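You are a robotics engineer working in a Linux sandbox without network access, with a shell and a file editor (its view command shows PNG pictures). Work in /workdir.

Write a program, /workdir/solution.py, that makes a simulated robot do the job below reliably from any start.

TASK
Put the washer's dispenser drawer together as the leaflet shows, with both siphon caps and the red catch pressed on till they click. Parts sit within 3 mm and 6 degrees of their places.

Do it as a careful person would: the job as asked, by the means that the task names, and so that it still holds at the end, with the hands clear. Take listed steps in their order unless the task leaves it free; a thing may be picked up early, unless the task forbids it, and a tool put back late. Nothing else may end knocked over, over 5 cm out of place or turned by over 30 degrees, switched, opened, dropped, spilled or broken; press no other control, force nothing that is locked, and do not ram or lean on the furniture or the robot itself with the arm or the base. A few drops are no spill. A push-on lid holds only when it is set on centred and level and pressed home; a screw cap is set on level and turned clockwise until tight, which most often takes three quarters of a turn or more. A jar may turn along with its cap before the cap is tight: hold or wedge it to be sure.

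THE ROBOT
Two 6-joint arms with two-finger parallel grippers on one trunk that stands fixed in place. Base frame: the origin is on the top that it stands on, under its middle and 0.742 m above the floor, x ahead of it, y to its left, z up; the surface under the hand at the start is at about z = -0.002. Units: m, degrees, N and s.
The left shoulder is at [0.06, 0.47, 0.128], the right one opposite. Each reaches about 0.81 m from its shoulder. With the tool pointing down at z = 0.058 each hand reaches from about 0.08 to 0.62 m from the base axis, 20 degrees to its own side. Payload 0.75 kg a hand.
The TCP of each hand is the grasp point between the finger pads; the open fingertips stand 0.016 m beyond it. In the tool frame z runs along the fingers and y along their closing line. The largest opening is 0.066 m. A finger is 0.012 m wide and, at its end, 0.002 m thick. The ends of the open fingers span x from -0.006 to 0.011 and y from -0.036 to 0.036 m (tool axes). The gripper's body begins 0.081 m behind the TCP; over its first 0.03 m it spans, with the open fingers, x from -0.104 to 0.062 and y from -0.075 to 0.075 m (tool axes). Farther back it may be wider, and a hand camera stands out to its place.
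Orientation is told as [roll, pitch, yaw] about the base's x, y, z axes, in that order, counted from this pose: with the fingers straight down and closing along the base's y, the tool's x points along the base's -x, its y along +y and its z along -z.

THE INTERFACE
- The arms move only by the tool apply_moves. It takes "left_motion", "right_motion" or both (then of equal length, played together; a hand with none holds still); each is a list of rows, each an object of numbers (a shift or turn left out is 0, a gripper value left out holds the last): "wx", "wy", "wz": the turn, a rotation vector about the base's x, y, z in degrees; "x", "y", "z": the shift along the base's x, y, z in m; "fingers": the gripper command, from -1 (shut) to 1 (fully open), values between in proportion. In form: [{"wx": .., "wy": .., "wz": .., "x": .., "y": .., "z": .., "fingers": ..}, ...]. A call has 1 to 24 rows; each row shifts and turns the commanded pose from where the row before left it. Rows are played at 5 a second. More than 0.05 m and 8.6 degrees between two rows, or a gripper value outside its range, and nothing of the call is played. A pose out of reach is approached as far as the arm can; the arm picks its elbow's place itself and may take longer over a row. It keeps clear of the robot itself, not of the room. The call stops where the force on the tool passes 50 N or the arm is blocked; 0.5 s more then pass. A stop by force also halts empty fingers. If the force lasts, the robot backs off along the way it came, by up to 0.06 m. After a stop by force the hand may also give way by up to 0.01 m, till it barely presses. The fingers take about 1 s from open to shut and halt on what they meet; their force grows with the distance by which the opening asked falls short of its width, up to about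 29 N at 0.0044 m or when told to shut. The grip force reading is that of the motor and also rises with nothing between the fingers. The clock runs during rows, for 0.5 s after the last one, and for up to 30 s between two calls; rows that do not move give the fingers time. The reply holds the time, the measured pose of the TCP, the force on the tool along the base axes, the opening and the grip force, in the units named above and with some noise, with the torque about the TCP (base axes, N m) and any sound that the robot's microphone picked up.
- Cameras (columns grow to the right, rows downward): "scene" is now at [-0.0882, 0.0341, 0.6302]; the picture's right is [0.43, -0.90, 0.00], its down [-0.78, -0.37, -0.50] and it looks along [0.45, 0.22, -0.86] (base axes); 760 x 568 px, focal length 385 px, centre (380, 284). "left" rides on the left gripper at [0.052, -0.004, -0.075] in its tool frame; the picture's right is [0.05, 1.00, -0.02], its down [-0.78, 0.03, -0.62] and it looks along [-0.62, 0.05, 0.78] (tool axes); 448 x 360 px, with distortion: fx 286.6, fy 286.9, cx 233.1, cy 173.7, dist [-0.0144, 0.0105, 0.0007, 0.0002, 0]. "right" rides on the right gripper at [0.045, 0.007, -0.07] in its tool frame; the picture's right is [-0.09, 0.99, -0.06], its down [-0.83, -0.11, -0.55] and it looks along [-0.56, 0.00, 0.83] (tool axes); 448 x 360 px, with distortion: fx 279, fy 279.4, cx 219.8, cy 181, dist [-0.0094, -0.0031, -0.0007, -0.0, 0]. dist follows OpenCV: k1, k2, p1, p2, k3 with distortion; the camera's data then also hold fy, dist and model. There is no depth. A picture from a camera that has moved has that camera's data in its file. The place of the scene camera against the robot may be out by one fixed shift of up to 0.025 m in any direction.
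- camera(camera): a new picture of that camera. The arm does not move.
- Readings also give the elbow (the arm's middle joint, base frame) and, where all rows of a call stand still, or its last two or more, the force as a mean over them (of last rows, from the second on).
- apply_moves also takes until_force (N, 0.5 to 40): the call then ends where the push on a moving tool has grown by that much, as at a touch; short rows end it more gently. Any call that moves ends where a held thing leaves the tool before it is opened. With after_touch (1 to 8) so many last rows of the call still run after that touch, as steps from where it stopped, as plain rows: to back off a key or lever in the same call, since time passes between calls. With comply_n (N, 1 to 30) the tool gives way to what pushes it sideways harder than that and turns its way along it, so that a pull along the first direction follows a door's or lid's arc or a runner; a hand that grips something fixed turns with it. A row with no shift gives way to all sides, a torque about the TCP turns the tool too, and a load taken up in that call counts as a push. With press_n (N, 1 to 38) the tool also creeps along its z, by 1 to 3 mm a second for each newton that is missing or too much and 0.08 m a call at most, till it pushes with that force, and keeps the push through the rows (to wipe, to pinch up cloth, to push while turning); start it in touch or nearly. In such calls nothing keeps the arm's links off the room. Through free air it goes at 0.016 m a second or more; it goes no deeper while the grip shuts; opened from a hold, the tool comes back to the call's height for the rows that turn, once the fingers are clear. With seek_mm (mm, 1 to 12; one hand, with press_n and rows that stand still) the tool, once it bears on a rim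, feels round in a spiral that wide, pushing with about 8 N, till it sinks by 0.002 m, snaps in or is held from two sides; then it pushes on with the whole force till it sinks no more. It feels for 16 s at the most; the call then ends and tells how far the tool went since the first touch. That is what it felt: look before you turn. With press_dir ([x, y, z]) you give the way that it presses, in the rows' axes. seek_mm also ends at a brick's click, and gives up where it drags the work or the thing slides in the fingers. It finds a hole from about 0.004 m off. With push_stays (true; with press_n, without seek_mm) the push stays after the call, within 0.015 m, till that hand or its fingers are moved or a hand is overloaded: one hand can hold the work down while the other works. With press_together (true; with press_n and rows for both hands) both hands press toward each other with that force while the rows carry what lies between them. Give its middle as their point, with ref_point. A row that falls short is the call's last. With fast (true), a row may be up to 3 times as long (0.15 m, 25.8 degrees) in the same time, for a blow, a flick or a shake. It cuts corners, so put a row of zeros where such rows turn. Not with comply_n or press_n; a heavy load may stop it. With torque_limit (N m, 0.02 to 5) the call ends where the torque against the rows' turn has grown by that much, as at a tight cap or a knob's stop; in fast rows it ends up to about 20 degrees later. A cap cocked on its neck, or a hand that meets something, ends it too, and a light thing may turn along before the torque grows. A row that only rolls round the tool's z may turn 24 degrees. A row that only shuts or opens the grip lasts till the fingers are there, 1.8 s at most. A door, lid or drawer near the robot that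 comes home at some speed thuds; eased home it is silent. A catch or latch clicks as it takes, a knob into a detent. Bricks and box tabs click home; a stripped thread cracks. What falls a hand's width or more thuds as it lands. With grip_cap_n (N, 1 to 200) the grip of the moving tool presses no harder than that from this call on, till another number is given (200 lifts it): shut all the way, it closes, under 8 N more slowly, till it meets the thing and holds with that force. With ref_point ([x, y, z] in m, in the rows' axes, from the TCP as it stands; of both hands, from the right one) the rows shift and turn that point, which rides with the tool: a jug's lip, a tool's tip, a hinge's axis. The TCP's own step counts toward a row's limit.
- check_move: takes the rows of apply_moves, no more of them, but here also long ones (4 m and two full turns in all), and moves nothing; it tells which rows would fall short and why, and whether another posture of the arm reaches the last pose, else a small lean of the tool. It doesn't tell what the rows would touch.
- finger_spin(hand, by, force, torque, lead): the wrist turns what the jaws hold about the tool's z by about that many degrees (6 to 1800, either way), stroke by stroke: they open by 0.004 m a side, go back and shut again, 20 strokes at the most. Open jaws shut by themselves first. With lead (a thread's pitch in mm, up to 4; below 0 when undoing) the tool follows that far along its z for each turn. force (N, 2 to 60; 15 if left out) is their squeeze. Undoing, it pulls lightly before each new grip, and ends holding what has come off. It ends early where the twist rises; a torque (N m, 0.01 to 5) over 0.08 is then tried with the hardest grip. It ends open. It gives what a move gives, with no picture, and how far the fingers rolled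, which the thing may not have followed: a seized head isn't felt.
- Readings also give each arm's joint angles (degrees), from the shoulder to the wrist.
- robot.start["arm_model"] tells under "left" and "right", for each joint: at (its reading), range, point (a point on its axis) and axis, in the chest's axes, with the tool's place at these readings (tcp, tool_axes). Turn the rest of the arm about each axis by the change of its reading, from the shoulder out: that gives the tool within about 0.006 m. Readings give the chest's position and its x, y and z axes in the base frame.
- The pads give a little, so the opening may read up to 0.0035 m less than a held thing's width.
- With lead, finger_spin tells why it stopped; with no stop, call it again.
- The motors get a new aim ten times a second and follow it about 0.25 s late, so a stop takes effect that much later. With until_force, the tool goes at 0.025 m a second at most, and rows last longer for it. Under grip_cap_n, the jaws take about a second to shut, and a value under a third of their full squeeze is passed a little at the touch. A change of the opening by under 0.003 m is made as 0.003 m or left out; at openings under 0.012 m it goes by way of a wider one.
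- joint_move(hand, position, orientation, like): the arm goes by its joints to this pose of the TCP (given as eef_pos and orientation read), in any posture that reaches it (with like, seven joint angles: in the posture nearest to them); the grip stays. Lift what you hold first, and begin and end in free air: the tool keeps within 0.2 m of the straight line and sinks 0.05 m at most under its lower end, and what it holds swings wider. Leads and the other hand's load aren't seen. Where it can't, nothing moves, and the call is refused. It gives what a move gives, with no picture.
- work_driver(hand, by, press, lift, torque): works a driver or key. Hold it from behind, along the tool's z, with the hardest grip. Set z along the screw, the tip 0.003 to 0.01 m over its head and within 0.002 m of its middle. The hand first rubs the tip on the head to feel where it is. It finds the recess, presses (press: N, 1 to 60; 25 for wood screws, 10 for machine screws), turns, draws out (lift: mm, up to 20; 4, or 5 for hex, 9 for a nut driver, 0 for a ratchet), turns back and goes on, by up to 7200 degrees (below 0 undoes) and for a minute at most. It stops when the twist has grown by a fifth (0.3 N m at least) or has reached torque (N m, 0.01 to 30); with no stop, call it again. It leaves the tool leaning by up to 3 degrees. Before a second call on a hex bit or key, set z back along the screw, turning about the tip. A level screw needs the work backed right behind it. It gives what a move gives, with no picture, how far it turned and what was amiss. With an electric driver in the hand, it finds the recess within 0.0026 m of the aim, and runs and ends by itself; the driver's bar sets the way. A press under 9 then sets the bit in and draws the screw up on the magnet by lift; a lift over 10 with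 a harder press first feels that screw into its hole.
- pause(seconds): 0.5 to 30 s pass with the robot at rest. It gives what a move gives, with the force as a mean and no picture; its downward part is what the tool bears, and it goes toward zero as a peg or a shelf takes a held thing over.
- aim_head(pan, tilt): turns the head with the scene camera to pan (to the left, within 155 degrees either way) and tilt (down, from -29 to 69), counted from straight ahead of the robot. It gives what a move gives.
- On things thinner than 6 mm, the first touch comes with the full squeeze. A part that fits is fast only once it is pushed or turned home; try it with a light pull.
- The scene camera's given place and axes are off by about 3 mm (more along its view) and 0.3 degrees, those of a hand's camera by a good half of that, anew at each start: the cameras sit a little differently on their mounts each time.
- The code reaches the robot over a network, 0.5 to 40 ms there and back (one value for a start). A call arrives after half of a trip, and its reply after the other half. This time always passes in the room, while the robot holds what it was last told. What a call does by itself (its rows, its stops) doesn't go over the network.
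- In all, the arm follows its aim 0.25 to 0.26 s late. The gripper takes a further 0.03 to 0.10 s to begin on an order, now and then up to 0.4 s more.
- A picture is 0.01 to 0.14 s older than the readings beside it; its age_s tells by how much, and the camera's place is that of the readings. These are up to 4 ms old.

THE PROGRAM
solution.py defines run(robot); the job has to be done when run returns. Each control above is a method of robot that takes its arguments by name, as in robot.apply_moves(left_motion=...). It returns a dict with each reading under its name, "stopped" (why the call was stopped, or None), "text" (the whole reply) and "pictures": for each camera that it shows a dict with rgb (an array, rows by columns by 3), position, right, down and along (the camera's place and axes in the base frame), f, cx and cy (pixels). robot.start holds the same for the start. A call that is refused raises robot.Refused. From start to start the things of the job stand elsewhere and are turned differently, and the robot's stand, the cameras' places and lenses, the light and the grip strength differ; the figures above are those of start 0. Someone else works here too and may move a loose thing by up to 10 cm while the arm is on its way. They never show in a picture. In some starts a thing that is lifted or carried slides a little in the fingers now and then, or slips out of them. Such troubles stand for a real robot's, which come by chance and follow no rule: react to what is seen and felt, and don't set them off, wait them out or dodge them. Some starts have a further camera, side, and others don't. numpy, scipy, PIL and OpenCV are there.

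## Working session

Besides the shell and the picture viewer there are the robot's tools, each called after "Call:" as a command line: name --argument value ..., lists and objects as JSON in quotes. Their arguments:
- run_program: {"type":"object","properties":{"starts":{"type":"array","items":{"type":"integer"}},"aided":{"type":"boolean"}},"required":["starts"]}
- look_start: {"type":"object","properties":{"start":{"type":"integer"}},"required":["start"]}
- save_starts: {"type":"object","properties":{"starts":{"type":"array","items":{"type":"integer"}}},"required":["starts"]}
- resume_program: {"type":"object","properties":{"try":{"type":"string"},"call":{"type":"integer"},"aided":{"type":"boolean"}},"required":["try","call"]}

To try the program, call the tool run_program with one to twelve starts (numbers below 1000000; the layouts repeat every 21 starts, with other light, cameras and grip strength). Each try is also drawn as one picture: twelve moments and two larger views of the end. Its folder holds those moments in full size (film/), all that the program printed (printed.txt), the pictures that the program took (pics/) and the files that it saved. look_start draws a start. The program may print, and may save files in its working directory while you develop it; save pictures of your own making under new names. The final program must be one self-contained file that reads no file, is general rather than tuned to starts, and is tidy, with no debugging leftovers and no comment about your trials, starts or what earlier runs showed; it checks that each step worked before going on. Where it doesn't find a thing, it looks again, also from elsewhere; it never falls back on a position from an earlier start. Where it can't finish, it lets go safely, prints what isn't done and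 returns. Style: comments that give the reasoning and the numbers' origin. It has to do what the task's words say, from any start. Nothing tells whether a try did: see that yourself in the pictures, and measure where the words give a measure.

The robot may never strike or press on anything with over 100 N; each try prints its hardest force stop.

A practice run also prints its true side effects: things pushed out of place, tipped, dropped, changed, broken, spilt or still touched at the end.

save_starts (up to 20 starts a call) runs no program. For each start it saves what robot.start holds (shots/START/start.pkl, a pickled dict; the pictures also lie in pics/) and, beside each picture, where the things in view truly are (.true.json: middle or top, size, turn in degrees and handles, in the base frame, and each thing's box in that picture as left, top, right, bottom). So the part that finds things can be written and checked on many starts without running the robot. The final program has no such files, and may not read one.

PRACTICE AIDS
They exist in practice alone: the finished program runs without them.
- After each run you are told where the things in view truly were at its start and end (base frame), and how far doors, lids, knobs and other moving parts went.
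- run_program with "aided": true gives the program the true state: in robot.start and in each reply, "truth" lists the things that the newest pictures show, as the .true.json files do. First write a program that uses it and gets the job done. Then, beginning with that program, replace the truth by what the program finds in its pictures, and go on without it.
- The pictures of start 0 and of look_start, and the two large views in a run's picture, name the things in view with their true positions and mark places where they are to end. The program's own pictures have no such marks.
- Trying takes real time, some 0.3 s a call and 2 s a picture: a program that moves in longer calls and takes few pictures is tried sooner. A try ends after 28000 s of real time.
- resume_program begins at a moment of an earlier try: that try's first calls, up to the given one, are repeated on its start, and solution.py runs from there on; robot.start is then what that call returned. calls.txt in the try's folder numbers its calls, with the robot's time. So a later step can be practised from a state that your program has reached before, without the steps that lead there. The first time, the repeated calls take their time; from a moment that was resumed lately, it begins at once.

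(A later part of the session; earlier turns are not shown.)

```bash
cd /workdir && cat src/k_task.py
```

```text
# ----------------------------------------------------------------------------------------
# The job
# ----------------------------------------------------------------------------------------

# Points of the table whose pictures together cover what each hand reaches.
SURVEY = {"left": [(0.33, 0.5), (0.36, 0.3), (0.38, 0.1), (0.18, 0.08), (0.1, 0.26)],
          "right": [(0.35, -0.42), (0.3, -0.28), (0.38, -0.08), (0.25, 0.1), (0.12, -0.17)]}
FARTHER = [(0.2, -0.33), (0.05, -0.12), (0.05, 0.14), (0.2, 0.35), (0.2, 0.62), (0.42, -0.4)]


class Job:
    def __init__(self, robot):
        self.world = World(robot)
        self.parked = set()
        self.onlooker = None    # the arm that has come up beside the other one to watch
        self.done = []          # the steps that are finished
        self.sought = set()     # things that a whole search hasn't found
        self.carry = None       # how the part in hand is held, and where it goes
        self.home = None        # where the drawer stood when it was found
        self.snaps = 0          # how many snaps had been heard when the part was picked up
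        self.presses = 0        # how often the fingertips have pressed it since
        self.jammed = False     # whether it needs another grip to go in
        self.alarms = 0         # how often a thing has seemed to be gone since one was last let go

    # Moving about

    def clear_for(self, arm):
        for other in self.world.arms:
            if other is not arm:
                self.park(other)

    def go(self, arm, T):
        self.clear_for(arm)
        self.travel(arm, T)

    def park(self, arm):
        if self.onlooker not in (None, arm):  # it came last and may stand in the way, so it goes first
            self.park(self.onlooker)
        if arm not in self.parked:
            off_the_wall = 0.04 * (arm.hand == "right")
            self.travel(arm, pose(FINGERS_DOWN, arm.chain.shoulder + [0.22, off_the_wall, 0.12]))
            self.parked.add(arm)
        self.onlooker = None

    def space_for(self, arm):
        world, space = self.world, Space(self.world)
        for other in world.arms:
            if other is not arm and other not in self.parked:
                load = world.held_by(other)
                space.add_arm(other, [world.corners(load)] if load else [])
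        return space

    def travel(self, arm, T):
        """Rise clear, cross over, and come down on T."""
        self.parked.discard(arm)
        space, points, load = self.space_for(arm), hand_points(arm, arm.width), self.world.held_by(arm)
        if load:
            points = np.vstack([points, apply(load.pose, load.model.shape.points * self.world.scale)])

        def clear_over(U):
            for _ in range(8):
                higher = shifted(U, 0.015 * UP)
                clear = space.gap(apply(U, points), 16 * MM) > 22 * MM  # the soft arm trails and sags
                if clear or arm.strain(arm.joints_for(higher)) == math.inf:
                    break
                U = higher
            return U

        start, end = clear_over(arm.tool()), clear_over(T)
        if arm.joints_for(end) is None:
            raise Trouble("a pose is out of reach")
        if start[2, 3] > arm.tool()[2, 3]:
            arm.move(start)
        path = route(arm, arm.joints_for(end), space, points, 0.025 if load else 0.035)
        try:
            arm.follow(path)
        except Trouble as trouble:
            if "left the tool" not in str(trouble):  # something unseen is there
                arm.barred += [arm.q, path[-1], arm.joints_for(T)]
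            raise
        if end is not T:
            arm.move(T)

    # Finding things

    def view_of(self, target, distance, tilts=(20, 10, 0, -10), arms=None, dislike=lambda way: 0):
        """Take a picture of a point. `dislike` is a cost on the direction that it is seen from."""
        world, space = self.world, Space(self.world)
        options = [(cost + dislike(-(arm.tool(q) @ arm.mount())[:3, 2]) + (arm in self.parked)
                    + 3 * bool(world.held_by(arm)), arm, q)
                   for arm in arms or world.arms
                   for cost, q in viewpoints(arm, space, target, distance, tilts)]
        for _, arm, q in sorted(options, key=lambda option: option[0])[:6]:
            self.clear_for(arm)
            if arm.reaches(arm.tool(q)):
                self.go(arm, arm.tool(q))
                if arm.width < 0.06 and not world.held_by(arm):
                    arm.fingers(OPEN)
                return world.look(arm)
        return None

    def post_onlooker(self, holder):
        """Bring the other hand's camera to where it sees a held part along the line between the
        pads, about which it may have swivelled; if it can, from across the drawer."""
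        arm = next(other for other in self.world.arms if other is not holder)
        space, options = self.space_for(arm), []
        target = self.world.middle(self.world.held_by(holder)) - 0.03 * UP
        abreast = np.cross(holder.tool()[:3, 1], UP)
        across = unit(self.world.middle(self.world["drawer"]) - target)
        room = Space(self.world)
        for distance in (0.26, 0.32, 0.38, 0.45):
            for cost, q in viewpoints(arm, space, target, distance, (-20, -10, -30, -40)):
                way = -(arm.tool(q) @ arm.mount())[:3, 2]
                if room.gap(target + np.outer(np.linspace(0.1, distance, 20), way), 30 * MM) > 0.04:
                    options.append((cost + 25 * distance + 16 * (way @ abreast) ** 2 - 2 * way @ across, q))
        for _, q in sorted(options, key=lambda option: option[0])[:6]:
            if arm.reaches(arm.tool(q)):
                self.onlooker = arm
                self.travel(arm, arm.tool(q))
                arm.fingers(OPEN)
                return arm
        return None

    def survey(self):
        """Picture the whole table with both hands' cameras, and find the things in those pictures."""
        world, views = self.world, []
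        for arm in world.arms:
            for place in SURVEY[arm.hand]:
                view = self.view_of(np.r_[place, 0], 0.38, arms=[arm])
                if view and not any(earlier.arm is arm for earlier in views):
                    for width in (0.02, 0.04, OPEN):
                        arm.fingers(width)
                        world.find_fingers(arm, world.picture(arm), arm.width)
                views += [view] * bool(view)
        for thing in world.things:
            self.identify(thing, views)
        world.bare[:] = False
        for view in views:
            world.note_bare(view)
        return True

    def identify(self, thing, views):
        """Look for a thing in these pictures: at its seat, on its stand, or on the table."""
        world = self.world
        for step in STEPS:
            if step.name == thing.name and thing.handled and world[step.ground].pose is not None:
                seats = [pose(None, step.seat * world.scale + rise * MM * UP) for rise in (0, 5)]
                world.find_on(thing, world[step.ground], seats, spread_of((1.5, 1.5, 3), 3), views)
        if thing.pose is None and thing.model is GATE and world["block"].pose is not None:
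            # It stands in the block's slot or on the ledge beside that.
            places = [pose(None, np.array([x, y, 5]) * MM * world.scale)
                      for x in (-10, 0, 10) for y in (-17, 0, 17)]
            world.find_on(thing, world["block"], places, spread_of((4, 4, 0.5), 3), views)
        if thing.pose is None and thing.handled and thing in self.sought:
            world.find_fallen(thing, views[-1])
        if thing.pose is None:
            world.find(thing, views)

    def locate(self, thing):
        """Make sure of a thing's place and of which way round it is; search if it isn't there."""
        if thing.pose is not None and (thing.checked or self.inspect(thing)):
            return True
        places = [np.r_[place, 0] for place in FARTHER + SURVEY["left"] + SURVEY["right"]]
        if thing.last_seen is not None:
            near = np.r_[thing.last_seen[:2, 3], 0]
            places = [near] + sorted(places, key=lambda place: np.linalg.norm(place - near))
        # A second search looks from nearer and lower down.
        distance, tilts = (0.27, (0, 15, -10, 30)) if thing in self.sought else (0.33, (20, 35, 5, -10))
        for place in places:
            view = self.view_of(place, distance, tilts)
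            if view:
                self.world.note_bare(view)
                self.identify(thing, [view])
                if thing.pose is not None and self.inspect(thing):
                    return True
        return False

    def take_stock(self, step):
        """Know where everything is, since the rest has to be steered round as well."""
        world = self.world
        for thing in world.things:
            if thing.holder and thing.holder.width < 0.3 * self.carry.grip.width:
                world.lose(thing)
            fitted = next((other for other in self.done if other.name == thing.name), None)
            needed = thing.name in ("drawer", step.name)
            if fitted and thing.pose is None:
                world.put(thing, self.seat_of(fitted), spread_of(1, 1), on=world[fitted.ground])
            if fitted or thing.holder or thing in self.sought and not needed:
                continue
            if needed or thing.doubted or thing.pose is None:
                thing.checked &= not thing.doubted
                if self.locate(thing):
                    thing.doubted = False
                    self.sought.discard(thing)
                elif thing in self.sought:
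                    raise Impossible("the %s can't be found" % thing.name)
                else:
                    self.sought.add(thing)
                    raise Trouble("the %s hasn't been found yet" % thing.name)
        if self.home is None or not DRAWER.alike(self.home, world["drawer"].pose, 0.05, 30 * DEG):
            self.home = world["drawer"].pose

    def inspect(self, thing):
        """Close pictures from different sides, till they agree with the estimate and tell its ends."""
        world, shape, ways = self.world, thing.model.shape, []
        distance = 0.12 + 0.6 * np.linalg.norm(shape.high - shape.low)
        seats = [step for step in STEPS if step.name == thing.name and thing.on is world[step.ground]]
        for _ in range(4):
            in_doubt = thing.model.two_ended and thing.on is None and thing.lead < 1
            # Hollow parts are told by their ends' faces, the others from the side.
            hollow = thing.model in (CATCH, SOFTENER_INSERT, BLEACH_INSERT)
            telling = thing.pose[:3, 2 if hollow else 1] * (in_doubt or bool(seats))

            def dislike(way):
                repeated = sum(max(way @ other, 0) ** 4 for other in ways)
                return 4 * repeated - 6 * min(abs(way @ telling), 0.7)

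            view = self.view_of(world.middle(thing), distance, (15, 0, 30, -15), dislike=dislike)
            if view is None or thing.pose is None:
                break
            ways.append(-view.camera()[:3, 2])
            for step in seats:
                world.reconsider(view, thing, self.seat_of(step))
            thing.checked |= thing in view.fits and view.fits[thing].support > 0.65
            if thing.checked and (thing.lead >= 1 or not in_doubt):
                break
        if not thing.checked:
            world.lose(thing)
        return thing.checked

    def confirm(self, thing, *views):
        """If these pictures take in the thing's place, one has to show it or what sits on it. After
        three false alarms the views are taken to be at fault, and the closer inspections are trusted."""
        shown = any(other in view.fits for view in views for other in self.world.load_of(thing))
        if not shown and any(thing in view.missed for view in views) and self.alarms < 3:
            thing.doubted, self.alarms = True, self.alarms + 1
            raise Trouble("the %s isn't where it was" % thing.name)

    # Handling them

    def seat_of(self, step):
        return self.world[step.ground].pose @ pose(None, step.seat * self.world.scale)

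    def at_seat(self, step, mm, degrees):
        thing = self.world[step.name]
        return thing.on is self.world[step.ground] \
            and thing.model.alike(thing.pose, self.seat_of(step), mm * MM, degrees * DEG)

    def snapped(self):
        return sum(arm.snaps for arm in self.world.arms) > self.snaps

    def choose(self, step):
        """The next carry whose ends the robot agrees to reach."""
        world, thing, seat = self.world, self.world[step.name], self.seat_of(step)
        planner = Planner(world, step)
        for _ in range(10):
            if thing.holder:
                carry = planner.plan(seat, self.carry.grip.as_held(thing.pose), not self.jammed) \
                    or planner.plan(seat, self.carry.grip) or planner.plan_set_down(self.carry.grip)
            else:
                carry = planner.plan(seat)
            if carry is None:
                break
            ends = [] if carry.goal is None else [carry.goal if carry.is_stop else seat @ carry.goal]
            ends += [] if thing.holder else [thing.pose @ carry.twin]
            self.clear_for(carry.arm)
            if all(carry.arm.reaches(T @ carry.grip.tool(world.scale)) for T in ends):
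                return carry
        for other in world.placed():  # what seems to be in the way may have been moved
            other.doubted |= np.linalg.norm(world.middle(other) - world.middle(thing)) < 0.15
        raise Trouble("no grip takes the %s to its place" % step.name)

    def grasp(self, thing, carry):
        """Close the jaws on a thing, looking at it twice on the way in."""
        world, arm, planned = self.world, carry.arm, thing.pose
        opening = carry.grip.opening(world.scale, PICK_SPARE)

        def aim(back):
            if not thing.model.alike(thing.pose, planned, 12 * MM, 12 * DEG):
                raise Trouble("the %s lies otherwise than planned" % thing.name)
            return thing.pose @ carry.twin @ carry.grip.tool(world.scale, back)

        thing.failures[arm, carry.grip] += 1  # until it has worked
        self.go(arm, aim(0.045))
        arm.fingers(opening)
        self.confirm(thing, world.look(arm))
        arm.move(aim(0.025))
        self.confirm(thing, world.look(arm))
        for back in (0.016, 0.008, 0.003, 0):
            arm.move(aim(back), free=back > 0)
        if isinstance(carry.grip, Scoop):
            arm.move(next(raising(world, carry.grip, thing.pose))[1], 0.005, free=False)
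        arm.fingers(0)
        width = carry.grip.width * world.scale
        if not max(width - 4.5 * MM, 0.3 * width) < arm.width < width + 2.5 * MM:
            arm.fingers(opening)
            arm.move(aim(0.04), free=False)
            thing.doubted, thing.lead = True, 0
            raise Trouble("the grip on the %s missed" % thing.name)
        thing.failures[arm, carry.grip] -= 1

    def pick(self, thing, carry):
        world, arm = self.world, carry.arm
        self.grasp(thing, carry)
        if not thing.on and world.askew(thing):  # it was half hidden, so it is inspected again at a stop
            thing.checked, thing.lead = False, 0.0
        # The jaws centre the part and square it to themselves; the other errors stay.
        wanted, pinched = inverse(carry.grip.tool(world.scale)), pose(None, carry.grip.point * world.scale)
        off = difference(inverse(arm.tool()) @ thing.pose @ carry.twin @ pinched, wanted @ pinched)
        held = nudged(pose(None, PAD), off * [1, 0, 1, 0, 1, 0]) @ shifted(wanted, -PAD)
        about = lever(held[:3, 3] - PAD)
        world.put(thing, held, about @ spread_of((1.2, 0.7, 1.2), (1.5, 2.5, 1.5)) @ about.T, holder=arm)
        thing.handled, self.jammed = True, False
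        self.snaps, self.presses = sum(each.snaps for each in world.arms), 0
        arm.move(shifted(arm.tool(), 0.035 * UP), 0.008, free=False)
        world.look(arm)

    def release(self, carry, way=UP):
        arm, self.alarms = carry.arm, 0
        arm.push(arm.tool(), 0)  # a tool that still pushed would lunge when it lets go
        arm.fingers(carry.grip.opening(self.world.scale, DROP_SPARE))
        arm.move(shifted(arm.tool(), 0.03 * way), 0.008, free=False)
        self.world.look(arm)

    def slide_drawer(self, carry):
        world, drawer, arm = self.world, self.world["drawer"], carry.arm
        self.grasp(drawer, carry)
        before = arm.tool()
        try:
            arm.move(carry.goal @ inverse(drawer.pose) @ before, 0.004, free=False)
        finally:
            for thing in world.load_of(drawer):
                thing.pose = arm.tool() @ inverse(before) @ thing.pose
            world.loosen(drawer, spread_of(3, (1, 1, 3)))
            drawer.checked = False
            self.release(carry)

    def stand_up(self, thing, carry):
        world, arm = self.world, carry.arm
        self.grasp(thing, carry)
        parts, tools = zip(*raising(world, carry.grip, thing.pose))
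        world.put(thing, inverse(tools[0]) @ parts[0], spread_of((2, 0.7, 2), 2), holder=arm)
        self.jammed = True  # by so little of its edge, it isn't to be taken to its seat
        # Its foot would catch on the table, so it is turned 15 mm above that.
        for T in tools:
            arm.move(shifted(T, 0.015 * UP), 0.006, free=False)
        self.set_down(thing, carry._replace(goal=parts[-1]))

    def set_down(self, thing, carry):
        world = self.world
        descent = Descent(world, thing, lambda: carry.goal, 0)
        self.go(carry.arm, descent.aim(0.025))
        world.look(carry.arm)
        carry.arm.move(descent.aim(6 * MM))
        if not descent.sink():
            world.bare &= np.linalg.norm(MAP_XY - world.middle(thing)[:2], axis=2) > 0.03
            raise Trouble("something is in the way under the %s" % thing.name)
        world.put(thing, carry.arm.tool() @ thing.pose, spread_of((3, 3, 1), (1.5, 1.5, 4)))
        # Straight up, a finger between the fascia's guides would hook the bridge.
        self.release(carry, -carry.arm.tool()[:3, 2] if thing.model is FASCIA else UP)

    def insert(self, step, carry):
        """Bring the held part over its seat, line it up by sight, lower it and let go."""
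        world, thing, arm, drawer = self.world, self.world[step.name], carry.arm, self.world["drawer"]
        descent = Descent(world, thing, lambda: self.seat_of(step) @ carry.goal, step.mouth * world.scale)
        self.go(arm, descent.aim(descent.mouth + 0.025))
        if step.watched:
            descent.onlooker = self.post_onlooker(arm)
        # Where the pictures err by more than the play, a millimetre to one side finds the way in.
        for offset in [(0, 0)] * 3 + [(0, 0.8), (0, -0.8), (1, 0), (-1, 0), (0, 1.6), (0, -1.6)]:
            descent.offset = np.r_[offset, 0] * MM + step.sidles
            self.confirm(drawer, *descent.look())
            if np.linalg.norm(difference(inverse(thing.pose), carry.grip.tool(world.scale))[3:]) > 15 * DEG:
                raise Trouble("the %s has swivelled in the fingers" % step.name)
            arm.move(descent.aim(descent.mouth + 0.011))
            self.confirm(drawer, *descent.look())
            descent.centre(step.play)
            if step.sidles.any():
                arrived = descent.feel_in(-2 * step.sidles) and descent.sink(guided=True)
            else:
                arrived = descent.sink() or self.snapped()
            world.loosen(drawer, spread_of((1, 1, 0), (0, 0, 0.5)))
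            if arrived:
                break
            lift = descent.mouth + 0.02 - descent.miss()[2]
            arm.move(shifted(arm.tool(), lift * UP), 0.008, free=False)
        else:
            self.jammed = True
            raise Trouble("the %s doesn't go in" % step.name)
        if step.clicks and not self.snapped():
            bear_down(arm, 15)  # with more, the part would slide between the pads
        world.put(thing, arm.tool() @ thing.pose, spread_of((1.5, 1.5, 2.5), 2), on=world[step.ground])
        self.release(carry)
        if descent.onlooker:
            world.look(descent.onlooker)

    def press(self, step):
        """Push a part home with the shut fingertips."""
        world, thing = self.world, self.world[step.name]
        planner, options = Planner(world, step), []

        def aim(rotation, tip, rise):
            top = apply(thing.pose, [0, 0, thing.model.shape.high[2] * world.scale])
            return pose(rotation, top + rise * UP - rotation @ tip)

        for arm, yaw, (lean, cost) in itertools.product(world.arms, range(0, 360, 15), FROM_ABOVE):
            lowest = np.array([4.5 - 5 * np.sign(lean), 0, 16.5]) * MM  # of the 10 mm wide fingertip
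            way = turn_z(yaw * DEG) @ FINGERS_DOWN @ turn_y(lean * DEG), lowest
            cost += planner.cost(arm, [aim(*way, 0), aim(*way, 0.025)], 0) + 2 * (arm in self.parked)
            if cost < math.inf:
                options.append((cost + 0.3 * np.abs(arm.joints_for(aim(*way, 0)) - arm.q).max(), arm, way))
        self.presses += 1
        if not options:
            raise Trouble("no hand gets at the %s" % step.name)
        _, arm, way = min(options, key=lambda option: option[0])
        self.go(arm, aim(*way, 0.025))
        self.confirm(world["drawer"], world.look(arm))
        arm.fingers(0)
        for rise in (12, 7, 3, 0):
            arm.move(aim(*way, rise * MM), free=rise > 0)
        bear_down(arm, 40)  # push fits take up to 28 N, and friction hides some
        arm.move(aim(*way, 0.025), free=False)
        arm.fingers(0.05)
        world.loosen(thing, spread_of((0.5, 0.5, 3), 1))
        world.look(arm)

    def advance(self, step):
        """Do the next thing that this step needs. True once there is nothing left to do."""
        world, thing = self.world, self.world[step.name]
        if step.clicks and thing.on is world[step.ground] and self.snapped():
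            return True
        # One view tells a part's place to about 2 mm and 4 degrees, whereas a part that has caught
        # on a rim stands at least 10 mm high. Push fits stand up to 4 mm high till they are pressed.
        unpressed = step.clicks and self.presses < 3
        leeway = (9, 12) if unpressed else (4.5, 10)
        thing.doubted |= thing.on is world[step.ground] and not self.at_seat(step, *leeway)
        self.take_stock(step)
        if self.at_seat(step, *leeway):
            if unpressed:
                self.press(step)
            elif step.clicks:
                print("The %s sits in its place, but no click was heard." % step.name)
            return not unpressed
        slide = None if thing.holder else plan_slide(world, step, self.seat_of(step), self.home)
        if slide:
            self.slide_drawer(slide)
            return False
        self.carry = self.choose(step)
        if self.carry.goal is None:
            self.stand_up(thing, self.carry)
            return False
        if not thing.holder:
            self.pick(thing, self.carry)
        if self.carry.is_stop:
            self.set_down(thing, self.carry)
        else:
            self.insert(step, self.carry)
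        return False

    def finish(self):
        """Put down whatever is still in a hand, and take both hands away."""
        for step in STEPS:
            thing = self.world[step.name]
            if thing.holder and thing.holder.width > 0.3 * self.carry.grip.width:
                carry = Planner(self.world, step).plan_set_down(self.carry.grip)
                if carry:
                    self.set_down(thing, carry)
        for arm in self.world.arms:
            self.park(arm)
        return True


def persist(action, tries):
    """Repeat an action until it reports that it is finished."""
    for _ in range(tries):
        try:
            if action():
                return
        except Trouble as trouble:
            print("Trying again:", trouble)
    raise Impossible("%d tries weren't enough" % tries)


def run(robot):
    job = Job(robot)
    try:
        persist(job.survey, 3)
        for step in STEPS:
            # A step takes two to four turns; the rest is for parts that are moved or slip.
            persist(functools.partial(job.advance, step), 20)
            job.done.append(step)
    except Impossible as reason:
        undone = ", ".join(step.name for step in STEPS if step not in job.done)
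        print("Not fitted (%s): %s" % (reason, undone))
    try:
        persist(job.finish, 3)
    except Impossible:
        print("The hands couldn't be taken clear.")
```

```bash
cd /workdir && cat src/c_models.py && cat src/e_arm.py
```

```text
# ----------------------------------------------------------------------------------------
# The parts. Measures are millimetres at nominal size, read off the parts' edges in close
# pictures. Each frame has its origin in the middle of the part's foot and z up when fitted.
# ----------------------------------------------------------------------------------------

# Weights on red, green and blue that make a part of that colour brighter than its ground.
PAINTS = {
    "white": [(0.55, -0.1, 0.55), (0.8, -1.6, 0.8)],
    "orange": [(1.0, -0.45, -0.35), (0.7, 0.0, -0.9)],
    "blue": [(-0.55, -0.25, 1.0), (-0.9, 0.0, 0.6)],
    "wood": [(1.0, -0.45, -0.35)],
    "grey": [(0.8, -1.6, 0.8), (-0.55, -0.4, -0.15), (0.1, 0.35, 0.55), (-0.9, 0.0, 0.9)],
    "black": [(-0.2, -0.7, -0.2)],
}


class Model:
    """`lit` is how much the edges of top faces count against the outline, `faint` how much all
    other edges do; `fold` is the symmetry about z. `rests` are the ways that it can lie, the
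    steadiest first. A `two_ended` part has to be told from itself turned round."""

    def __init__(self, solids, spacing, colour, lit, fold=1, rests=(np.eye(3),),
                 two_ended=False, faint=0.15):
        self.shape = Shape(solids, spacing)
        self.colour, self.paints, self.lit, self.faint = colour, np.float32(PAINTS[colour]), lit, faint
        self.twins = [pose(turn_z(2 * math.pi * k / fold)) for k in range(fold)]
        self.rests, self.two_ended = list(rests), two_ended or fold == 1

    def alike(self, A, B, shift, angle):
        """Whether two poses of the part differ by less than that, symmetry aside."""
        apart = np.linalg.norm(apply(A, self.shape.middle) - apply(B, self.shape.middle))
        turned = A[:3, :3].T @ B[:3, :3]
        if len(self.twins) > 4:
            return apart < shift and turned[2, 2] > math.cos(angle)
        trace = max(np.trace(turned @ twin[:3, :3]) for twin in self.twins)
        return apart < shift and trace > 1 + 2 * math.cos(angle)

    def resting(self, rotation, place, floor, scale):
        """The pose with this rotation that has its middle over `place` and touches the floor."""
        low = (self.shape.corners @ rotation[2]).min() * scale
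        middle = rotation @ self.shape.middle * scale
        return pose(rotation, [place[0] - middle[0], place[1] - middle[1], floor - low])


def drawer_model():
    bays = [((-61, 4), (-83.5, 90.5)), ((7, 61), (-83.5, 0.5)),
            ((7, 61), (3.5, 57.5)), ((7, 61), (60.5, 90.5))]
    tray = [block(64, (-86.5, 93.5), (0, 36), bevel=(1.3, 0))]
    tray += [block(x, y, (4, 36)) for x, y in bays]
    front = block(64, (-86.5, -83.5), (36, 56))
    plate = block(37.8, (-93.5, -90.5), (8, 50), 4, 1)
    neck = block(30, (-90.5, -86.5), (8, 46))
    post = block((20.9, 47.1), (67.5, 83.5), (4, 30), 7.8)
    tongue = block((25.3, 42.7), (71.6, 79.4), (30, 41), 3.7, 2, (0, 1))
    ribs = [block(x, y, (4, 36)) for x in ((-61, -57), (0, 4))
            for y in ((17.9, 20.5), (26.5, 29.1))]
    return Model([tray] + [[part] for part in [front, plate, neck, post, tongue] + ribs],
                 5, "white", 0.7)


def insert_model(half_length, colour, fold):
    cup = [block(26.2, half_length, (0, 46), 6, 2, (2.5, 0)), block(23, half_length - 3.2, (3, 46), 3)]
    return Model([cup, [rod(4.9, (3, 36), (0, 1.8))]], 4, colour, 0.6, fold,
                 [np.eye(3), turn_x(90 * DEG), turn_y(90 * DEG), turn_x(180 * DEG)], True)


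def cap_model(colour):
    # Lying, a cap leans by 4 degrees, because its head is thicker than its tube.
    return Model([[rod(9, (0, 42)), rod(6, (0, 30))], [rod(12, (42, 54), (0, 1.5))]],
                 3, colour, 0.15, 24, [turn_y(86 * DEG), np.eye(3), turn_x(180 * DEG)], True)


DRAWER = drawer_model()
SOFTENER_INSERT, BLEACH_INSERT = insert_model(41.2, "blue", 2), insert_model(26.2, "orange", 4)
SOFTENER_CAP, BLEACH_CAP = cap_model("blue"), cap_model("orange")
CATCH = Model([[block(14, 9, (0, 22), 8.9, 2, (0, 1)), block(9.6, 5, (0, 12), 4.5)]],
              2, "orange", 0.15, 2, [turn_x(90 * DEG), np.eye(3), turn_x(180 * DEG)], True)
GATE = Model([[np.vstack([block(29.2, 1.35, (0, 3))[:4], block(32, 1.35, (3.3, 32.2))])],
              [block(14, 3.85, (32.2, 51.7), 1.5)]],
             2, "grey", 0, 2, [turn_x(87 * DEG), np.eye(3)], faint=0.4)
BLOCK = Model([[block(45, 25, (0, 5))], [block(45, (2.5, 14), (5, 19.5))],
               [block(45, (-14, -2.5), (5, 19.5))]], 4, "wood", 0.3, 2)
FASCIA = Model([[block(75, (-8.4, 5.6), (0, 69), 3, 2, (1, 2))],
                [block(40, (-13.4, -8.4), (16, 24), 1.5, 0)],
                [block((30.7, 44), (5.6, 12.8), (0, 45))], [block((-44, -30.7), (5.6, 12.8), (0, 45))],
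                [block(44, (5.6, 12.8), (45, 50.5))]],
               3, "white", 0.4, 1, [np.eye(3), turn_x(-90 * DEG), turn_x(95 * DEG)], faint=0.5)
# Two edges lie in shadow right beside a bright one, which they would be mistaken for: the
# underside of the gate's tab and, seen edge-on, the front of the fascia's handle.
GATE.shape.length[(GATE.shape.normals[..., 2].min(1) < -0.9) & (GATE.shape.points[:, 2] > 30 * MM)] *= 0.1
FASCIA.shape.length[FASCIA.shape.points[:, 1] < -13 * MM] *= 0.01

# A finger in the tool's frame with the jaws shut: a wedge that thins towards its tip.
FINGER_END = np.array([(x, y, 16.5) for x in (-0.5, 9.5) for y in (0, 1.6)] + [
    (-19.4, 5.2, -35.5), (19.5, 5.2, -35.5), (-14, 18.7, -21.5), (16.9, 18.7, -21.5)]) * MM
FINGER_ROOT = np.vstack([block((-14, 17), (4, 19), (-62, -21.5)),
                         block((-19, 20), (5, 45), (-62, -50))]) * MM
# The finger rail, the big camera on the -x side, and the gripper's motor up to the wrist.
HAND_BODY = [block(16, 75, (-100, -72)) * MM, block((-100, -50), 28, (-135, -96)) * MM,
             block((-60, 35), 35, (-230, -95)) * MM]
PAD = np.array([4.5, 0, 12]) * MM  # the middle of what the fingertips pinch


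def finger_solids(width, parts=(FINGER_END, FINGER_ROOT)):
    return [(part + [0, width / 2, 0]) * [1, side, 1] for side in (1, -1) for part in parts]


def hand_solids(width):
    return finger_solids(width) + HAND_BODY


def fingertip_model(width):
    model = Model([[part / MM] for part in finger_solids(width, [FINGER_END])], 2, "black", 0.1)
    model.shape.length *= np.where(model.shape.points[:, 2] > -8 * MM, 1, 0.05)
    return model


# ----------------------------------------------------------------------------------------
# Driving a soft arm
# ----------------------------------------------------------------------------------------

class Trouble(Exception):
    """A step didn't go as planned; whoever catches this looks again and decides anew."""


class Impossible(Exception):
    """The job can't be finished."""


OPEN = 0.066
RIGHT_LIMIT = -0.59  # the table ends just beyond the right arm's foot, and a wall stands there
ROW_KEYS, ROW_UNITS = ("x", "y", "z", "wx", "wy", "wz"), np.repeat([1, DEG], 3)


class Arm:
    """One arm with its gripper and camera.

    `errors` is what the pictures have shown about it: six joint offsets, then shift and turn
    of its base, then shift and turn of its camera. Poses that go in and out are true poses.
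    """

    # The motors act as springs (degrees per N m) and stick within a band (degrees) that
    # widens with the load on the shoulder and elbow gears. Measured with slow small steps.
    GIVE = np.array([0.17, 0.165, 0.125, 0.8, 0.5, 1.0]) * DEG
    STICK = np.array([0.17, 0.25, 0.28, 0.18, 0.21, 0.1]) * DEG
    STICK_BY_LOAD = np.array([0, 0.53, 0.53, 0, 0, 0])

    def __init__(self, robot, hand):
        start = robot.start
        self.robot, self.hand = robot, hand
        self.chain = Chain(start, hand)
        self.bracket = inverse(read_pose(start, hand)) @ Picture(start["pictures"][hand]).told
        self.errors = np.zeros(18)
        # What the commands still lack: a shift and a turn, joint offsets, and wider bands.
        self.trim = np.zeros(18)
        self.trim_cov = np.diag(np.repeat([0, 0.1 * DEG], [6, 12]) ** 2)
        self.barred = []  # postures in which the robot would meet itself
        self.snaps = 0
        self._read(start)
        self._infer_command()

    def _infer_command(self):
        """At the start and after a stop, the commanded pose is the one that the arm hangs from."""
        self.command = self.chain.tool(self.q + self._lag(self.q, np.zeros(6)))
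        self.trim_cov[:6, :6] += spread_of(2, 0.3)

    def _read(self, reply):
        rough = self.chain.from_reading(reply[self.hand + "_joint angles"])
        fine = self.chain.joints(read_pose(reply, self.hand), rough)
        self.q = rough if fine is None or np.abs(fine - rough).max() > 3 * DEG else fine
        self.force = np.array(reply[self.hand + "_force"])
        self.width = reply[self.hand + "_width"]
        self.snaps += bool(re.search("heard:.*(snap|click)", reply.get("text", "")))

    def base(self):
        rotation, shoulder = turn(self.errors[9:12]), self.chain.shoulder
        return pose(rotation, shoulder + self.errors[6:9] - rotation @ shoulder)

    def mount(self):
        return nudged(self.bracket, self.errors[12:])

    def tool(self, q=None):
        return self.base() @ self.chain.tool((self.q if q is None else q) + self.errors[:6])

    def joints_for(self, T):
        q = self.chain.joints(inverse(self.base()) @ T)
        return None if q is None else q - self.errors[:6]

    def strain(self, q):
        """A posture's cost: a straight elbow or wrist and joints near a limit steer badly."""
        if q is None or self.chain.room(q) < 4 * DEG or q[2] < 22 * DEG or q[4] < 12 * DEG:
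            return math.inf
        if self.chain.elbow(q)[1] < RIGHT_LIMIT + 0.06:
            return math.inf
        if self.barred and np.abs(self.barred - q).max(1).min() < 6 * DEG:
            return math.inf
        slack = np.array([self.chain.room(q) / 20, (q[2] - 15 * DEG) / 45, q[4] / 40]) / DEG
        return 6 * np.sum(np.maximum(1 - slack, 0) ** 2)

    def _lag(self, q, way, push=0.0):
        """How far the command has to lead joints that move that way and push down so hard."""
        T, points, axes = self.chain.frames(q)
        # Weights (N) that act at the elbow, the wrist and the TCP stand for the links' masses.
        loads = [(2, points[2], 6.9), (3, points[3], 9.0), (6, T[:3, 3], 2.75 - push)]
        sag = np.zeros(6)
        for joints, point, weight in loads:
            sag[:joints] += weight * np.cross(point - points, axes)[:joints, 2] * self.GIVE[:joints]
        return way * (self.STICK + self.STICK_BY_LOAD * np.abs(sag)) - sag + self._terms(q, way) @ self.trim

    def _terms(self, q, way):
        return np.c_[np.linalg.pinv(self.chain.jacobian(q), 0.01), np.eye(6), np.diag(way)]

    def _learn(self, short, way, travel):
        """A Kalman step for the trim from how far the joints fell short of their aim."""
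        root = math.sqrt(min(travel, 1) + 0.01)
        drift = np.repeat([0.15 * MM, 0.01 * DEG, 0.07 * DEG * root, 0.02 * DEG * root], [3, 3, 6, 6])
        self.trim_cov += np.diag(drift ** 2)
        H = self._terms(self.q, way)
        # A joint that wasn't sent anywhere may stand anywhere in its band, and tells nothing.
        vague = np.where(np.abs(way) == 1, 0.1 * DEG, 1)
        noise = H[:, :6] @ spread_of(0.4, 0.1) @ H[:, :6].T + np.diag(vague ** 2)
        gain = self.trim_cov @ H.T @ np.linalg.inv(H @ self.trim_cov @ H.T + noise)
        self.trim += gain @ short
        self.trim_cov -= gain @ H @ self.trim_cov

    def _call(self, control, rows, **options):
        try:
            return control(**{self.hand + "_motion": rows}, **options)
        except self.robot.Refused as refusal:
            raise Trouble(str(refusal)) from refusal

    def _play(self, rows, **options):
        for first in range(0, len(rows), 24):  # a call takes 24 rows at most
            reply = self._call(self.robot.apply_moves, rows[first:first + 24], **options)
            self._read(reply)
            for row in rows[first:first + 24]:
                self.command = nudged(self.command, [row.get(key, 0) for key in ROW_KEYS] * ROW_UNITS)
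            if reply["stopped"]:
                self._infer_command()
                raise Trouble(reply["stopped"])
            if "out of reach" in reply["text"]:
                raise Trouble("the %s arm fell short" % self.hand)

    def _rows(self, aims, split=True):
        """Rows to these joint aims, each within the interface's 0.05 m and 8.6 degrees."""
        rows, at = [], self.command
        for aim in map(self.chain.tool, aims):
            step = difference(aim, at) / ROW_UNITS
            n = 1 + split * int(max(np.linalg.norm(step[:3]) / 0.049, np.linalg.norm(step[3:]) / 8.5))
            rows += [dict(zip(ROW_KEYS, (step / n).tolist()))] * n
            at = aim
        return rows

    def refusals(self, path):
        """Asks the robot at which of some 16 points of a path the arm would fall short."""
        points = path[::-(len(path) // 17 + 1)][::-1]
        rows = self._rows([q + self._lag(q, np.zeros(6)) for q in points], split=False)
        text = self._call(self.robot.check_move, rows)["text"]
        listed = re.search(r"fall short: row ([\d, ]+)", text)
        numbers = re.findall(r"\d+", listed.group(1)) if listed else []
        return [str(n + 1) in numbers for n in range(len(rows))]

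    def reaches(self, T):
        q = self.joints_for(T)
        if q is not None and self.refusals(list(np.linspace(self.q, q, 7)[1:]))[-1]:
            self.barred.append(q)
        return self.strain(q) < math.inf

    def follow(self, path, free=True, **options):
        """Go through these joint readings. In free air, learn from what is left over."""
        before = self.q
        ways = np.clip(np.diff([before] + list(path), axis=0) / (0.08 * DEG), -1, 1)
        # The first aim only takes up the slack, so that all joints set off together.
        aims = [before + self._lag(before, 0.7 * ways[0])]
        aims += [q + self._lag(q, way) for q, way in zip(path, ways)]
        self._play(self._rows(aims + aims[-1:]), **options)
        if free:
            short = np.clip(path[-1] - self.q, -DEG, DEG)
            stuck = np.abs(self.q - before) < 0.03 * DEG
            short[stuck] += 0.2 * DEG * ways[-1, stuck]
            self._learn(short, ways[-1], np.abs(self.q - before).max())

    def line(self, T, step=0.015):
        """Joint readings along the straight way to T."""
        start = self.tool()
        way = difference(T, start)
        n = int(max(np.linalg.norm(way[:3]) / step, np.linalg.norm(way[3:]) / (4 * DEG))) + 1
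        path = [self.joints_for(nudged(start, way * k / n)) for k in range(1, n + 1)]
        if any(q is None or self.chain.room(q) < 0 for q in path) \
                or np.abs(np.diff([self.q] + path, axis=0)).max() > 40 * DEG:
            raise Trouble("a pose is out of reach")
        return path

    def move(self, T, step=0.015, free=True):
        """Straight to T. A long way down ends at a touch; 20 N is well above the joints' friction."""
        guard = {"until_force": 20} if T[2, 3] < self.tool()[2, 3] - 8 * MM else {}
        self.follow(self.line(T, step), free, **guard)

    def miss(self, T, point):
        """How far that point of the tool is from where it would be at T."""
        return apply(self.tool(), point) - apply(T, point)

    def push(self, T, force):
        """Bear straight down from T with about that force."""
        q = self.joints_for(T)
        way = np.linalg.solve(self.chain.jacobian(q), [0, 0, -2 * MM, 0, 0, 0]) / (0.15 * DEG)
        self._play(self._rows([q + self._lag(q, np.clip(way, -1, 1), force)]))

    def fingers(self, width):
        self._play([{"fingers": float(np.clip(2 * width / OPEN - 1, -1, 1))}] * 2)
```

```bash
cd /workdir/tmp && cat lg.sh && ./lg.sh 29_162 598 650 170; cat ../exp/dev.py
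```

```text
#!/bin/bash
# lg.sh run_start from_call to_call
d=$(printf "/workdir/runs/%03d_start%s" ${1%_*} ${1#*_}); [ "$1" = dry ] && d=/tmp/dry
awk -v a=$2 -v b=$3 '{n=substr($1,2)+0} n>=a && n<=b' $d/log.txt | sed 's/ hand([^F]*F/ F/; s/ [0-9]*s\]  */] /; s/-0\.0/0/g; s/ w [0-9.]*$//' | cut -c1-${4:-150}
[598] (-1.1 1.1 89.5)(0.2 0.3 -0.2) F (0.7 0.1 2.4)
[599] (-0.2 -0.9 74.2)(0.1 0 -0.3) F (2.0 -0.7 2.4)
[600] (6.9 106.4 86.4)(-47.0 -51.9 -73.5) F (-2.1 -9.1 -0.2)
[601] (6.9 106.3 86.4)(-47.0 -51.9 -73.5) F (-2.5 -7.7 0.3)
[601] ONLOOKER (-9.3 249.5 72.2)
[602] look l drawer 0.74/501/24 sI 0.71/165/2 bI 0.74/268/5 gate 0.67/172/4 sC 0.85/40/3 bC 0.69/110/3 
[603] look r fascia 0.54/376/4 sI 0.74/239/3 bI 0.86/291/3 gate 0.70/203/11 sC 0.56/92/1 bC 0.87/186/5 MISSED ['drawer']
[604] (3.7 0.0 61.9)(0.0 -0.3 0.2) F (-6.0 3.7 -0.8)
[605] look l drawer 0.72/483/8 sI 0.82/198/0 bI 0.85/258/0 gate 0.69/206/10 sC 0.84/48/0 bC 0.74/126/4 
[606] look r fascia 0.53/340/3 sI 0.75/260/1 bI 0.86/294/0 gate 0.70/208/1 sC 0.58/95/1 bC 0.87/185/3 MISSED ['drawer']
[607] (1.9 0.0 63.3)(0.0 0.3 0.1) F (0.8 -0.7 3.2)
[608] (2.3 -0.2 58.8)(0.1 0.1 0.2) F (1.6 -0.2 1.8)
[609] (1.6 -0.7 56.4)(0 0.4 0.5) F (-1.6 0.6 3.8)
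[610] (1.9 -0.4 56.2)(-0.4 -0.1 0) F (-5.4 3.9 -1.2)
[611] (-0.4 -1.1 56.4)(-0.4 0.6 0.3) F (0.1 -0.2 8.3)
[612] (-0.4 -1.0 56.3)(-0.4 0.5 0.0) F (0.5 0.3 7.5)
[613] (2.1 0.9 55.9)(0.1 0.0 0.1) F (-4.6 2.6 -2.0)
[614] (1.9 0.7 56.0)(0.1 0.0 0.1) F (-4.7 2.9 1.2)
[615] (0.6 -0.4 55.8)(-0.1 0.4 0.2) F (4.1 -1.1 11.3)
[616] (2.2 0.6 56.4)(0 -0.1 -0.1) F (-5.5 2.1 -3.2)
[617] (1.8 0.7 55.8)(0.2 0.2 -0.1) F (1.5 -0.9 5.3)
[618] (-0.3 -0.1 55.0)(-0.2 0.5 0.1) F (4.2 -0.9 11.5)
[619] (1.5 1.0 54.9)(0.1 0.0 0.1) F (-6.5 3.2 -2.5)
[620] (0.0 0.4 54.8)(-0.1 0.3 0) F (0.9 -0.7 9.2)
[621] (0.6 0.2 57.3)(-0.1 0.1 -0.2) F (-4.3 3.1 -3.0)
[622] (0.2 -0.3 54.8)(-0.1 0.1 0.1) F (3.2 -1.2 9.0)
[623] (0.8 0.4 55.0)(-0.4 0.4 0.2) F (7.8 -3.7 3.2)
[624] (1.8 2.3 54.8)(-0.5 0.4 0.2) F (7.6 -3.6 5.5)
[625] (1.0 2.1 54.8)(-0.3 0.3 0.4) F (-5.5 3.8 3.8)
[626] (1.9 2.8 54.8)(-0.4 0.3 0.2) F (5.4 -3.9 4.4)
[627] (3.0 3.9 54.6)(-0.3 0.3 0.2) F (4.9 -3.6 7.1)
[628] (2.6 3.8 54.4)(-0.1 0.3 0.3) F (-6.8 3.3 3.9)
[629] (0 3.6 54.4)(0 0.2 0.1) F (-5.7 3.8 4.4)
[630] (-0.1 3.5 54.4)(-0.1 0.2 0) F (-1.2 1.9 9.0)
[631] (-1.5 3.5 54.8)(-0.2 0.3 0.1) F (-5.4 4.2 3.8)
[632] (-2.3 3.5 54.6)(-0.1 0.2 0.0) F (-3.5 3.3 3.8)
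[633] (-2.9 3.4 54.4)(-0.1 0.4 0.1) F (3.6 -1.6 9.7)
[634] (-0.2 4.9 54.5)(-0.2 0.5 0.1) F (8.6 -5.8 4.0)
[635] (-0.3 4.7 54.5)(-0.1 0.5 0.2) F (-5.3 2.1 5.1)
[636] (-0.2 4.7 54.4)(-0.1 0.6 0.1) F (6.3 -3.5 11.8)
[637] (2.2 5.2 54.2)(0 0.5 0.2) F (5.7 -4.7 3.8)
[638] (2.3 5.2 54.1)(0 0.5 0.2) F (3.9 -3.6 7.6)
[639] (4.7 5.5 63.5)(0.3 -0.2 0.5) F (1.2 0.3 -4.3)
[640] look l drawer 0.80/355/8 sI 0.86/167/2 bI 0.83/227/1 gate 0.77/224/7 bC 0.67/112/5 
[641] look r fascia 0.53/344/4 sI 0.80/299/3 bI 0.86/282/0 gate 0.74/226/3 sC 0.55/97/1 bC 0.81/166/2 
[642] (1.2 0.7 56.9)(0.1 -0.5 -0.1) F (8.5 -4.9 0.0)
[643] look l drawer 0.75/520/15 sI 0.83/192/1 bI 0.85/183/1 gate 0.72/202/3 bC 0.78/113/3 
[644] look r sI 0.81/292/3 bI 0.86/269/1 gate 0.70/200/3 sC 0.58/100/1 bC 0.78/161/4 
[645] (0.9 0.2 57.4)(-0.2 0.3 -0.1) F (6.4 -1.9 2.5)
[646] (-0.3 -0.9 57.5)(-0.3 0.6 0.3) F (1.2 0.6 12.0)
[647] (-0.4 -0.9 57.4)(-0.3 0.6 0.3) F (-1.3 1.0 11.0)
[648] (-0.4 -0.8 57.3)(-0.3 0.3 0.2) F (-2.5 1.0 5.1)
[649] (-0.5 -0.9 57.3)(-0.1 0.5 0.2) F (-3.4 2.0 10.6)
[650] (-2.2 -0.8 56.4)(-0.4 0.7 0.1) F (2.7 -1.7 15.3)

import pickle,time,traceback
LOGF=None;NOW=dict(call=0,t=0,truth=None);REC=[];CHK=[];TRUE={}
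def log(*a): LOGF.write('[%d %.0fs] '%(NOW['call'],NOW['t'])+' '.join(map(str,a))+'\n');LOGF.flush()
def r1(v,k=1e3): return '('+' '.join('%.1f'%(x*k) for x in np.ravel(v))+')'
def short(n): return {'softener insert':'sI','bleach insert':'bI','softener cap':'sC','bleach cap':'bC'}.get(n,n)
class Spy:
    def __init__(s,r): s.r=r;s.start=r.start;s.Refused=r.Refused
    def apply_moves(s,**k):
        NOW['call']+=1;r=s.r.apply_moves(**k);NOW['t']=r['t'];h=[x[:-7] for x in k if x.endswith('_motion')][0]
        REC.append(('move',k,{a:b for a,b in r.items() if a!='pictures'}))
        extra=[l for l in r['text'].split('\n') if l and not l.startswith(('t:','left_','right_','chest','head ','left joints','right joints'))]
        if r['stopped'] or extra: log('  TEXT',r['stopped'],extra)
        return r
    def check_move(s,**k):
        r=s.r.check_move(**k);CHK.append(r['text'])
        if 'short' in r['text']: log('  CHECK',r['text'][:130])
        return r
    def camera(s,**k):
        NOW['call']+=1;r=s.r.camera(**k);NOW['truth']=r.get('truth');TRUE.update({t['name']:t for t in r.get('truth') or []});d=dict(r['pictures'][k['camera']]);d['rgb']=cv2.imencode('.png',d['rgb'])[1]
        REC.append(('camera',k,d,r.get('truth')));return r
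def wrap(cls,name,before=None,after=None):
    f=getattr(cls,name)
    def g(*a,**k):
        if before: before(*a,**k)
        r=f(*a,**k)
        if after: after(r,*a,**k)
        return r
    setattr(cls,name,g)
def overlay(w,v,name):
    z=2;im=cv2.resize(v.picture.rgb[:,:,::-1],None,fx=z,fy=z,interpolation=cv2.INTER_CUBIC)
    for th in w.things:
        if th.pose is None: continue
        G=w.expect(v,th)[0];o=Outline(v.picture,th.model,w.scale,G,w.in_front(v,th,G))
        for q in o.uv: cv2.circle(im,tuple((((q+.5)*z-.5)*16).round().astype(int).tolist()),16,(255,0,255) if th in v.fits else (0,255,255),-1,cv2.LINE_AA,4)
    cv2.imwrite(name,im)
def after_look(v,w,arm,**k):
    v.call=NOW['call'];log('  look',arm.hand[0],' '.join('%s %.2f/%d/%.0f'%(short(t.name),f.support,f.evidence,f.surprise) for t,f in v.fits.items()),'MISSED %s'%[t.name for t in v.missed] if v.missed else '')
    if w.placed(): overlay(w,v,'v%03d.jpg'%NOW['call'])
SNAP={}
def before_look(w,arm,**k):
    SNAP[NOW['call']+1]=dict(hand=arm.hand,arms=[(a.errors.copy(),a.q.copy(),a.width) for a in w.arms],scale=w.scale,table=w.table,cov=w.cov.copy(),things=[(t.pose,t.holder and t.holder.hand,t.on and t.on.name,t.lead) for t in w.things])
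wrap(World,'look',before_look,after_look)
wrap(World,'lose',lambda w,t:t.pose is not None and log('  lose',t.name))
CTX={}
def after_play(r,a,rows,**k):
    c=CTX.get('f')
    if c:
        try: log('    ',c(a),'F',r1(a.force,1),'w %.1f'%(a.width*1e3))
        except Exception: pass
wrap(Arm,'_play',after=after_play)
def rel(A,B):
    D=inverse(B)@A;return r1(D[:3,3])+r1(turn_vector(D[:3,:3]),1/DEG)
def b_pick(j,th,c):
    arm,g,tw=c[:3]
    log('PICK',th.name,arm.hand,'lean %.0f'%(math.atan2(g.rotation[2,0],-g.rotation[2,2])/DEG),'at',r1(j.world.middle(th)),'lead %.1f'%th.lead,'s %.3f table %.1f'%(j.world.scale,j.world.table*1e3),'expect w %.1f'%(g.width*j.world.scale*1e3))
    CTX['f']=lambda a:'in hand '+rel(inverse(th.pose),g.tool(j.world.scale)) if th.holder else rel(a.tool(),th.pose@tw@g.tool(j.world.scale));CTX['g']=g
def b_lower(d,w,th,seat,mouth):
    log('LOWER',th.name,'to',r1(seat()[:3,3]),'mouth %.1f'%(mouth*1e3));CTX['f']=lambda a:rel(a.tool()@th.pose,seat())+' hand'+rel(inverse(th.pose),CTX['g'].tool(w.scale))
def b_press(j,st,*a):
    log('PRESS',st.name);th=j.world[st.name];CTX['f']=lambda a:r1(apply(inverse(j.seat_of(st))@a.tool(),[.0045,0,.0165])-[0,0,th.model.shape.high[2]*j.world.scale])
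def b_adv(j,st):
    CTX['f']=None;th=j.world[st.name]
    log('STEP',st.name,rel(th.pose,j.seat_of(st)) if th.pose is not None and th.on is j.world[st.ground] else '')
wrap(Job,'grasp',b_pick);wrap(Descent,'__init__',b_lower);wrap(Descent,'sink',lambda d,**k:log('sink'),lambda r,d,**k:log('SUNK',r,r1(d.miss())));wrap(Job,'press',b_press);wrap(Job,'advance',b_adv)
wrap(Job,'release',lambda *a:CTX.update(f=None));wrap(Job,'inspect',lambda j,t:log('INSPECT',t.name,'%.1f'%t.lead))
wrap(Job,'post_onlooker',after=lambda r,j,h:log('ONLOOKER',r and r1(apply(inverse(j.world.held_by(h).in_room())@r.tool(),r.mount()[:3,3]))))
wrap(Trouble,'__init__',lambda s,m:log('TROUBLE',m))
wrap(Job,'identify',after=lambda r,j,t,v:log('found',t.name,None if t.pose is None else r1(j.world.middle(t))+' up %.2f lead %.1f n %d'%(t.pose[2,2],t.lead,sum(t in x.fits for x in v))))
def verdict(robot):
    for c in('left','right','scene'): TRUE.update({t['name']:t for t in robot.camera(camera=c).get('truth') or []})
    if 'dispenser drawer' not in TRUE: return
    D=TRUE['dispenser drawer'];s=sum(D['size'])/.371;o=[];C=lambda t:np.array(t.get('centre',t.get('middle')))
    for n,p,f in(('liquid gate',(-28.5,23.5,2),180),('release catch',(34,75.5,14),180),('bleach insert',(34,30.5,-1),90),('softener insert',(34,-41.5,-1),180),('bleach siphon cap',(34,30.5,11.5),1),('softener siphon cap',(34,-41.5,11.5),1),('fascia panel',(0,-100.2,9.7),360)):
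        t=TRUE.get(n)
        if not t: o.append(n+' ?');continue
        e=(C(t)-C(D))@turn_z(D['yaw']*DEG)/MM-np.array(p)*s;a=wrapped(t['yaw']-D['yaw'],f);log('END',n,r1(e,1),'%.0f'%a,t.get('tilt'))
        if np.linalg.norm(e)>2.6 or abs(a)>4 or (t.get('tilt') or 0)>4: o.append(n+r1(e,1)+'%.0f tilt %s'%(a,t.get('tilt')))
    print('VERDICT',len(o) if len(o)>3 else o or 'ok')
_run=run
def run(robot):
    global LOGF
    LOGF=open('log.txt','w');NOW.update(call=0,t=0);REC.clear();CHK.clear();TRUE.clear();SNAP.clear();t=time.process_time()
    try: _run(Spy(robot))
    except Exception: print(traceback.format_exc()[-700:]);log(traceback.format_exc())
    print('snaps',sum('snap' in e[2]['text'] for e in REC if e[0]=='move'),'thuds',sum('thud' in e[2]['text'] for e in REC if e[0]=='move'))
    if 'truth' in robot.start: verdict(robot)
    log('END cpu %.0f'%(time.process_time()-t));SNAP['chk']=CHK;pickle.dump((robot.start,REC,SNAP),open('rec.pkl','wb'))
import builtins
SAID=[]
def print(*a):
    s=' '.join(map(str,a)).replace('Trying again:','TA').replace('; the commanded pose is now the measured one','')
    if SAID[-2:]!=[s,s]: builtins.print(s)
    SAID.append(s)
```

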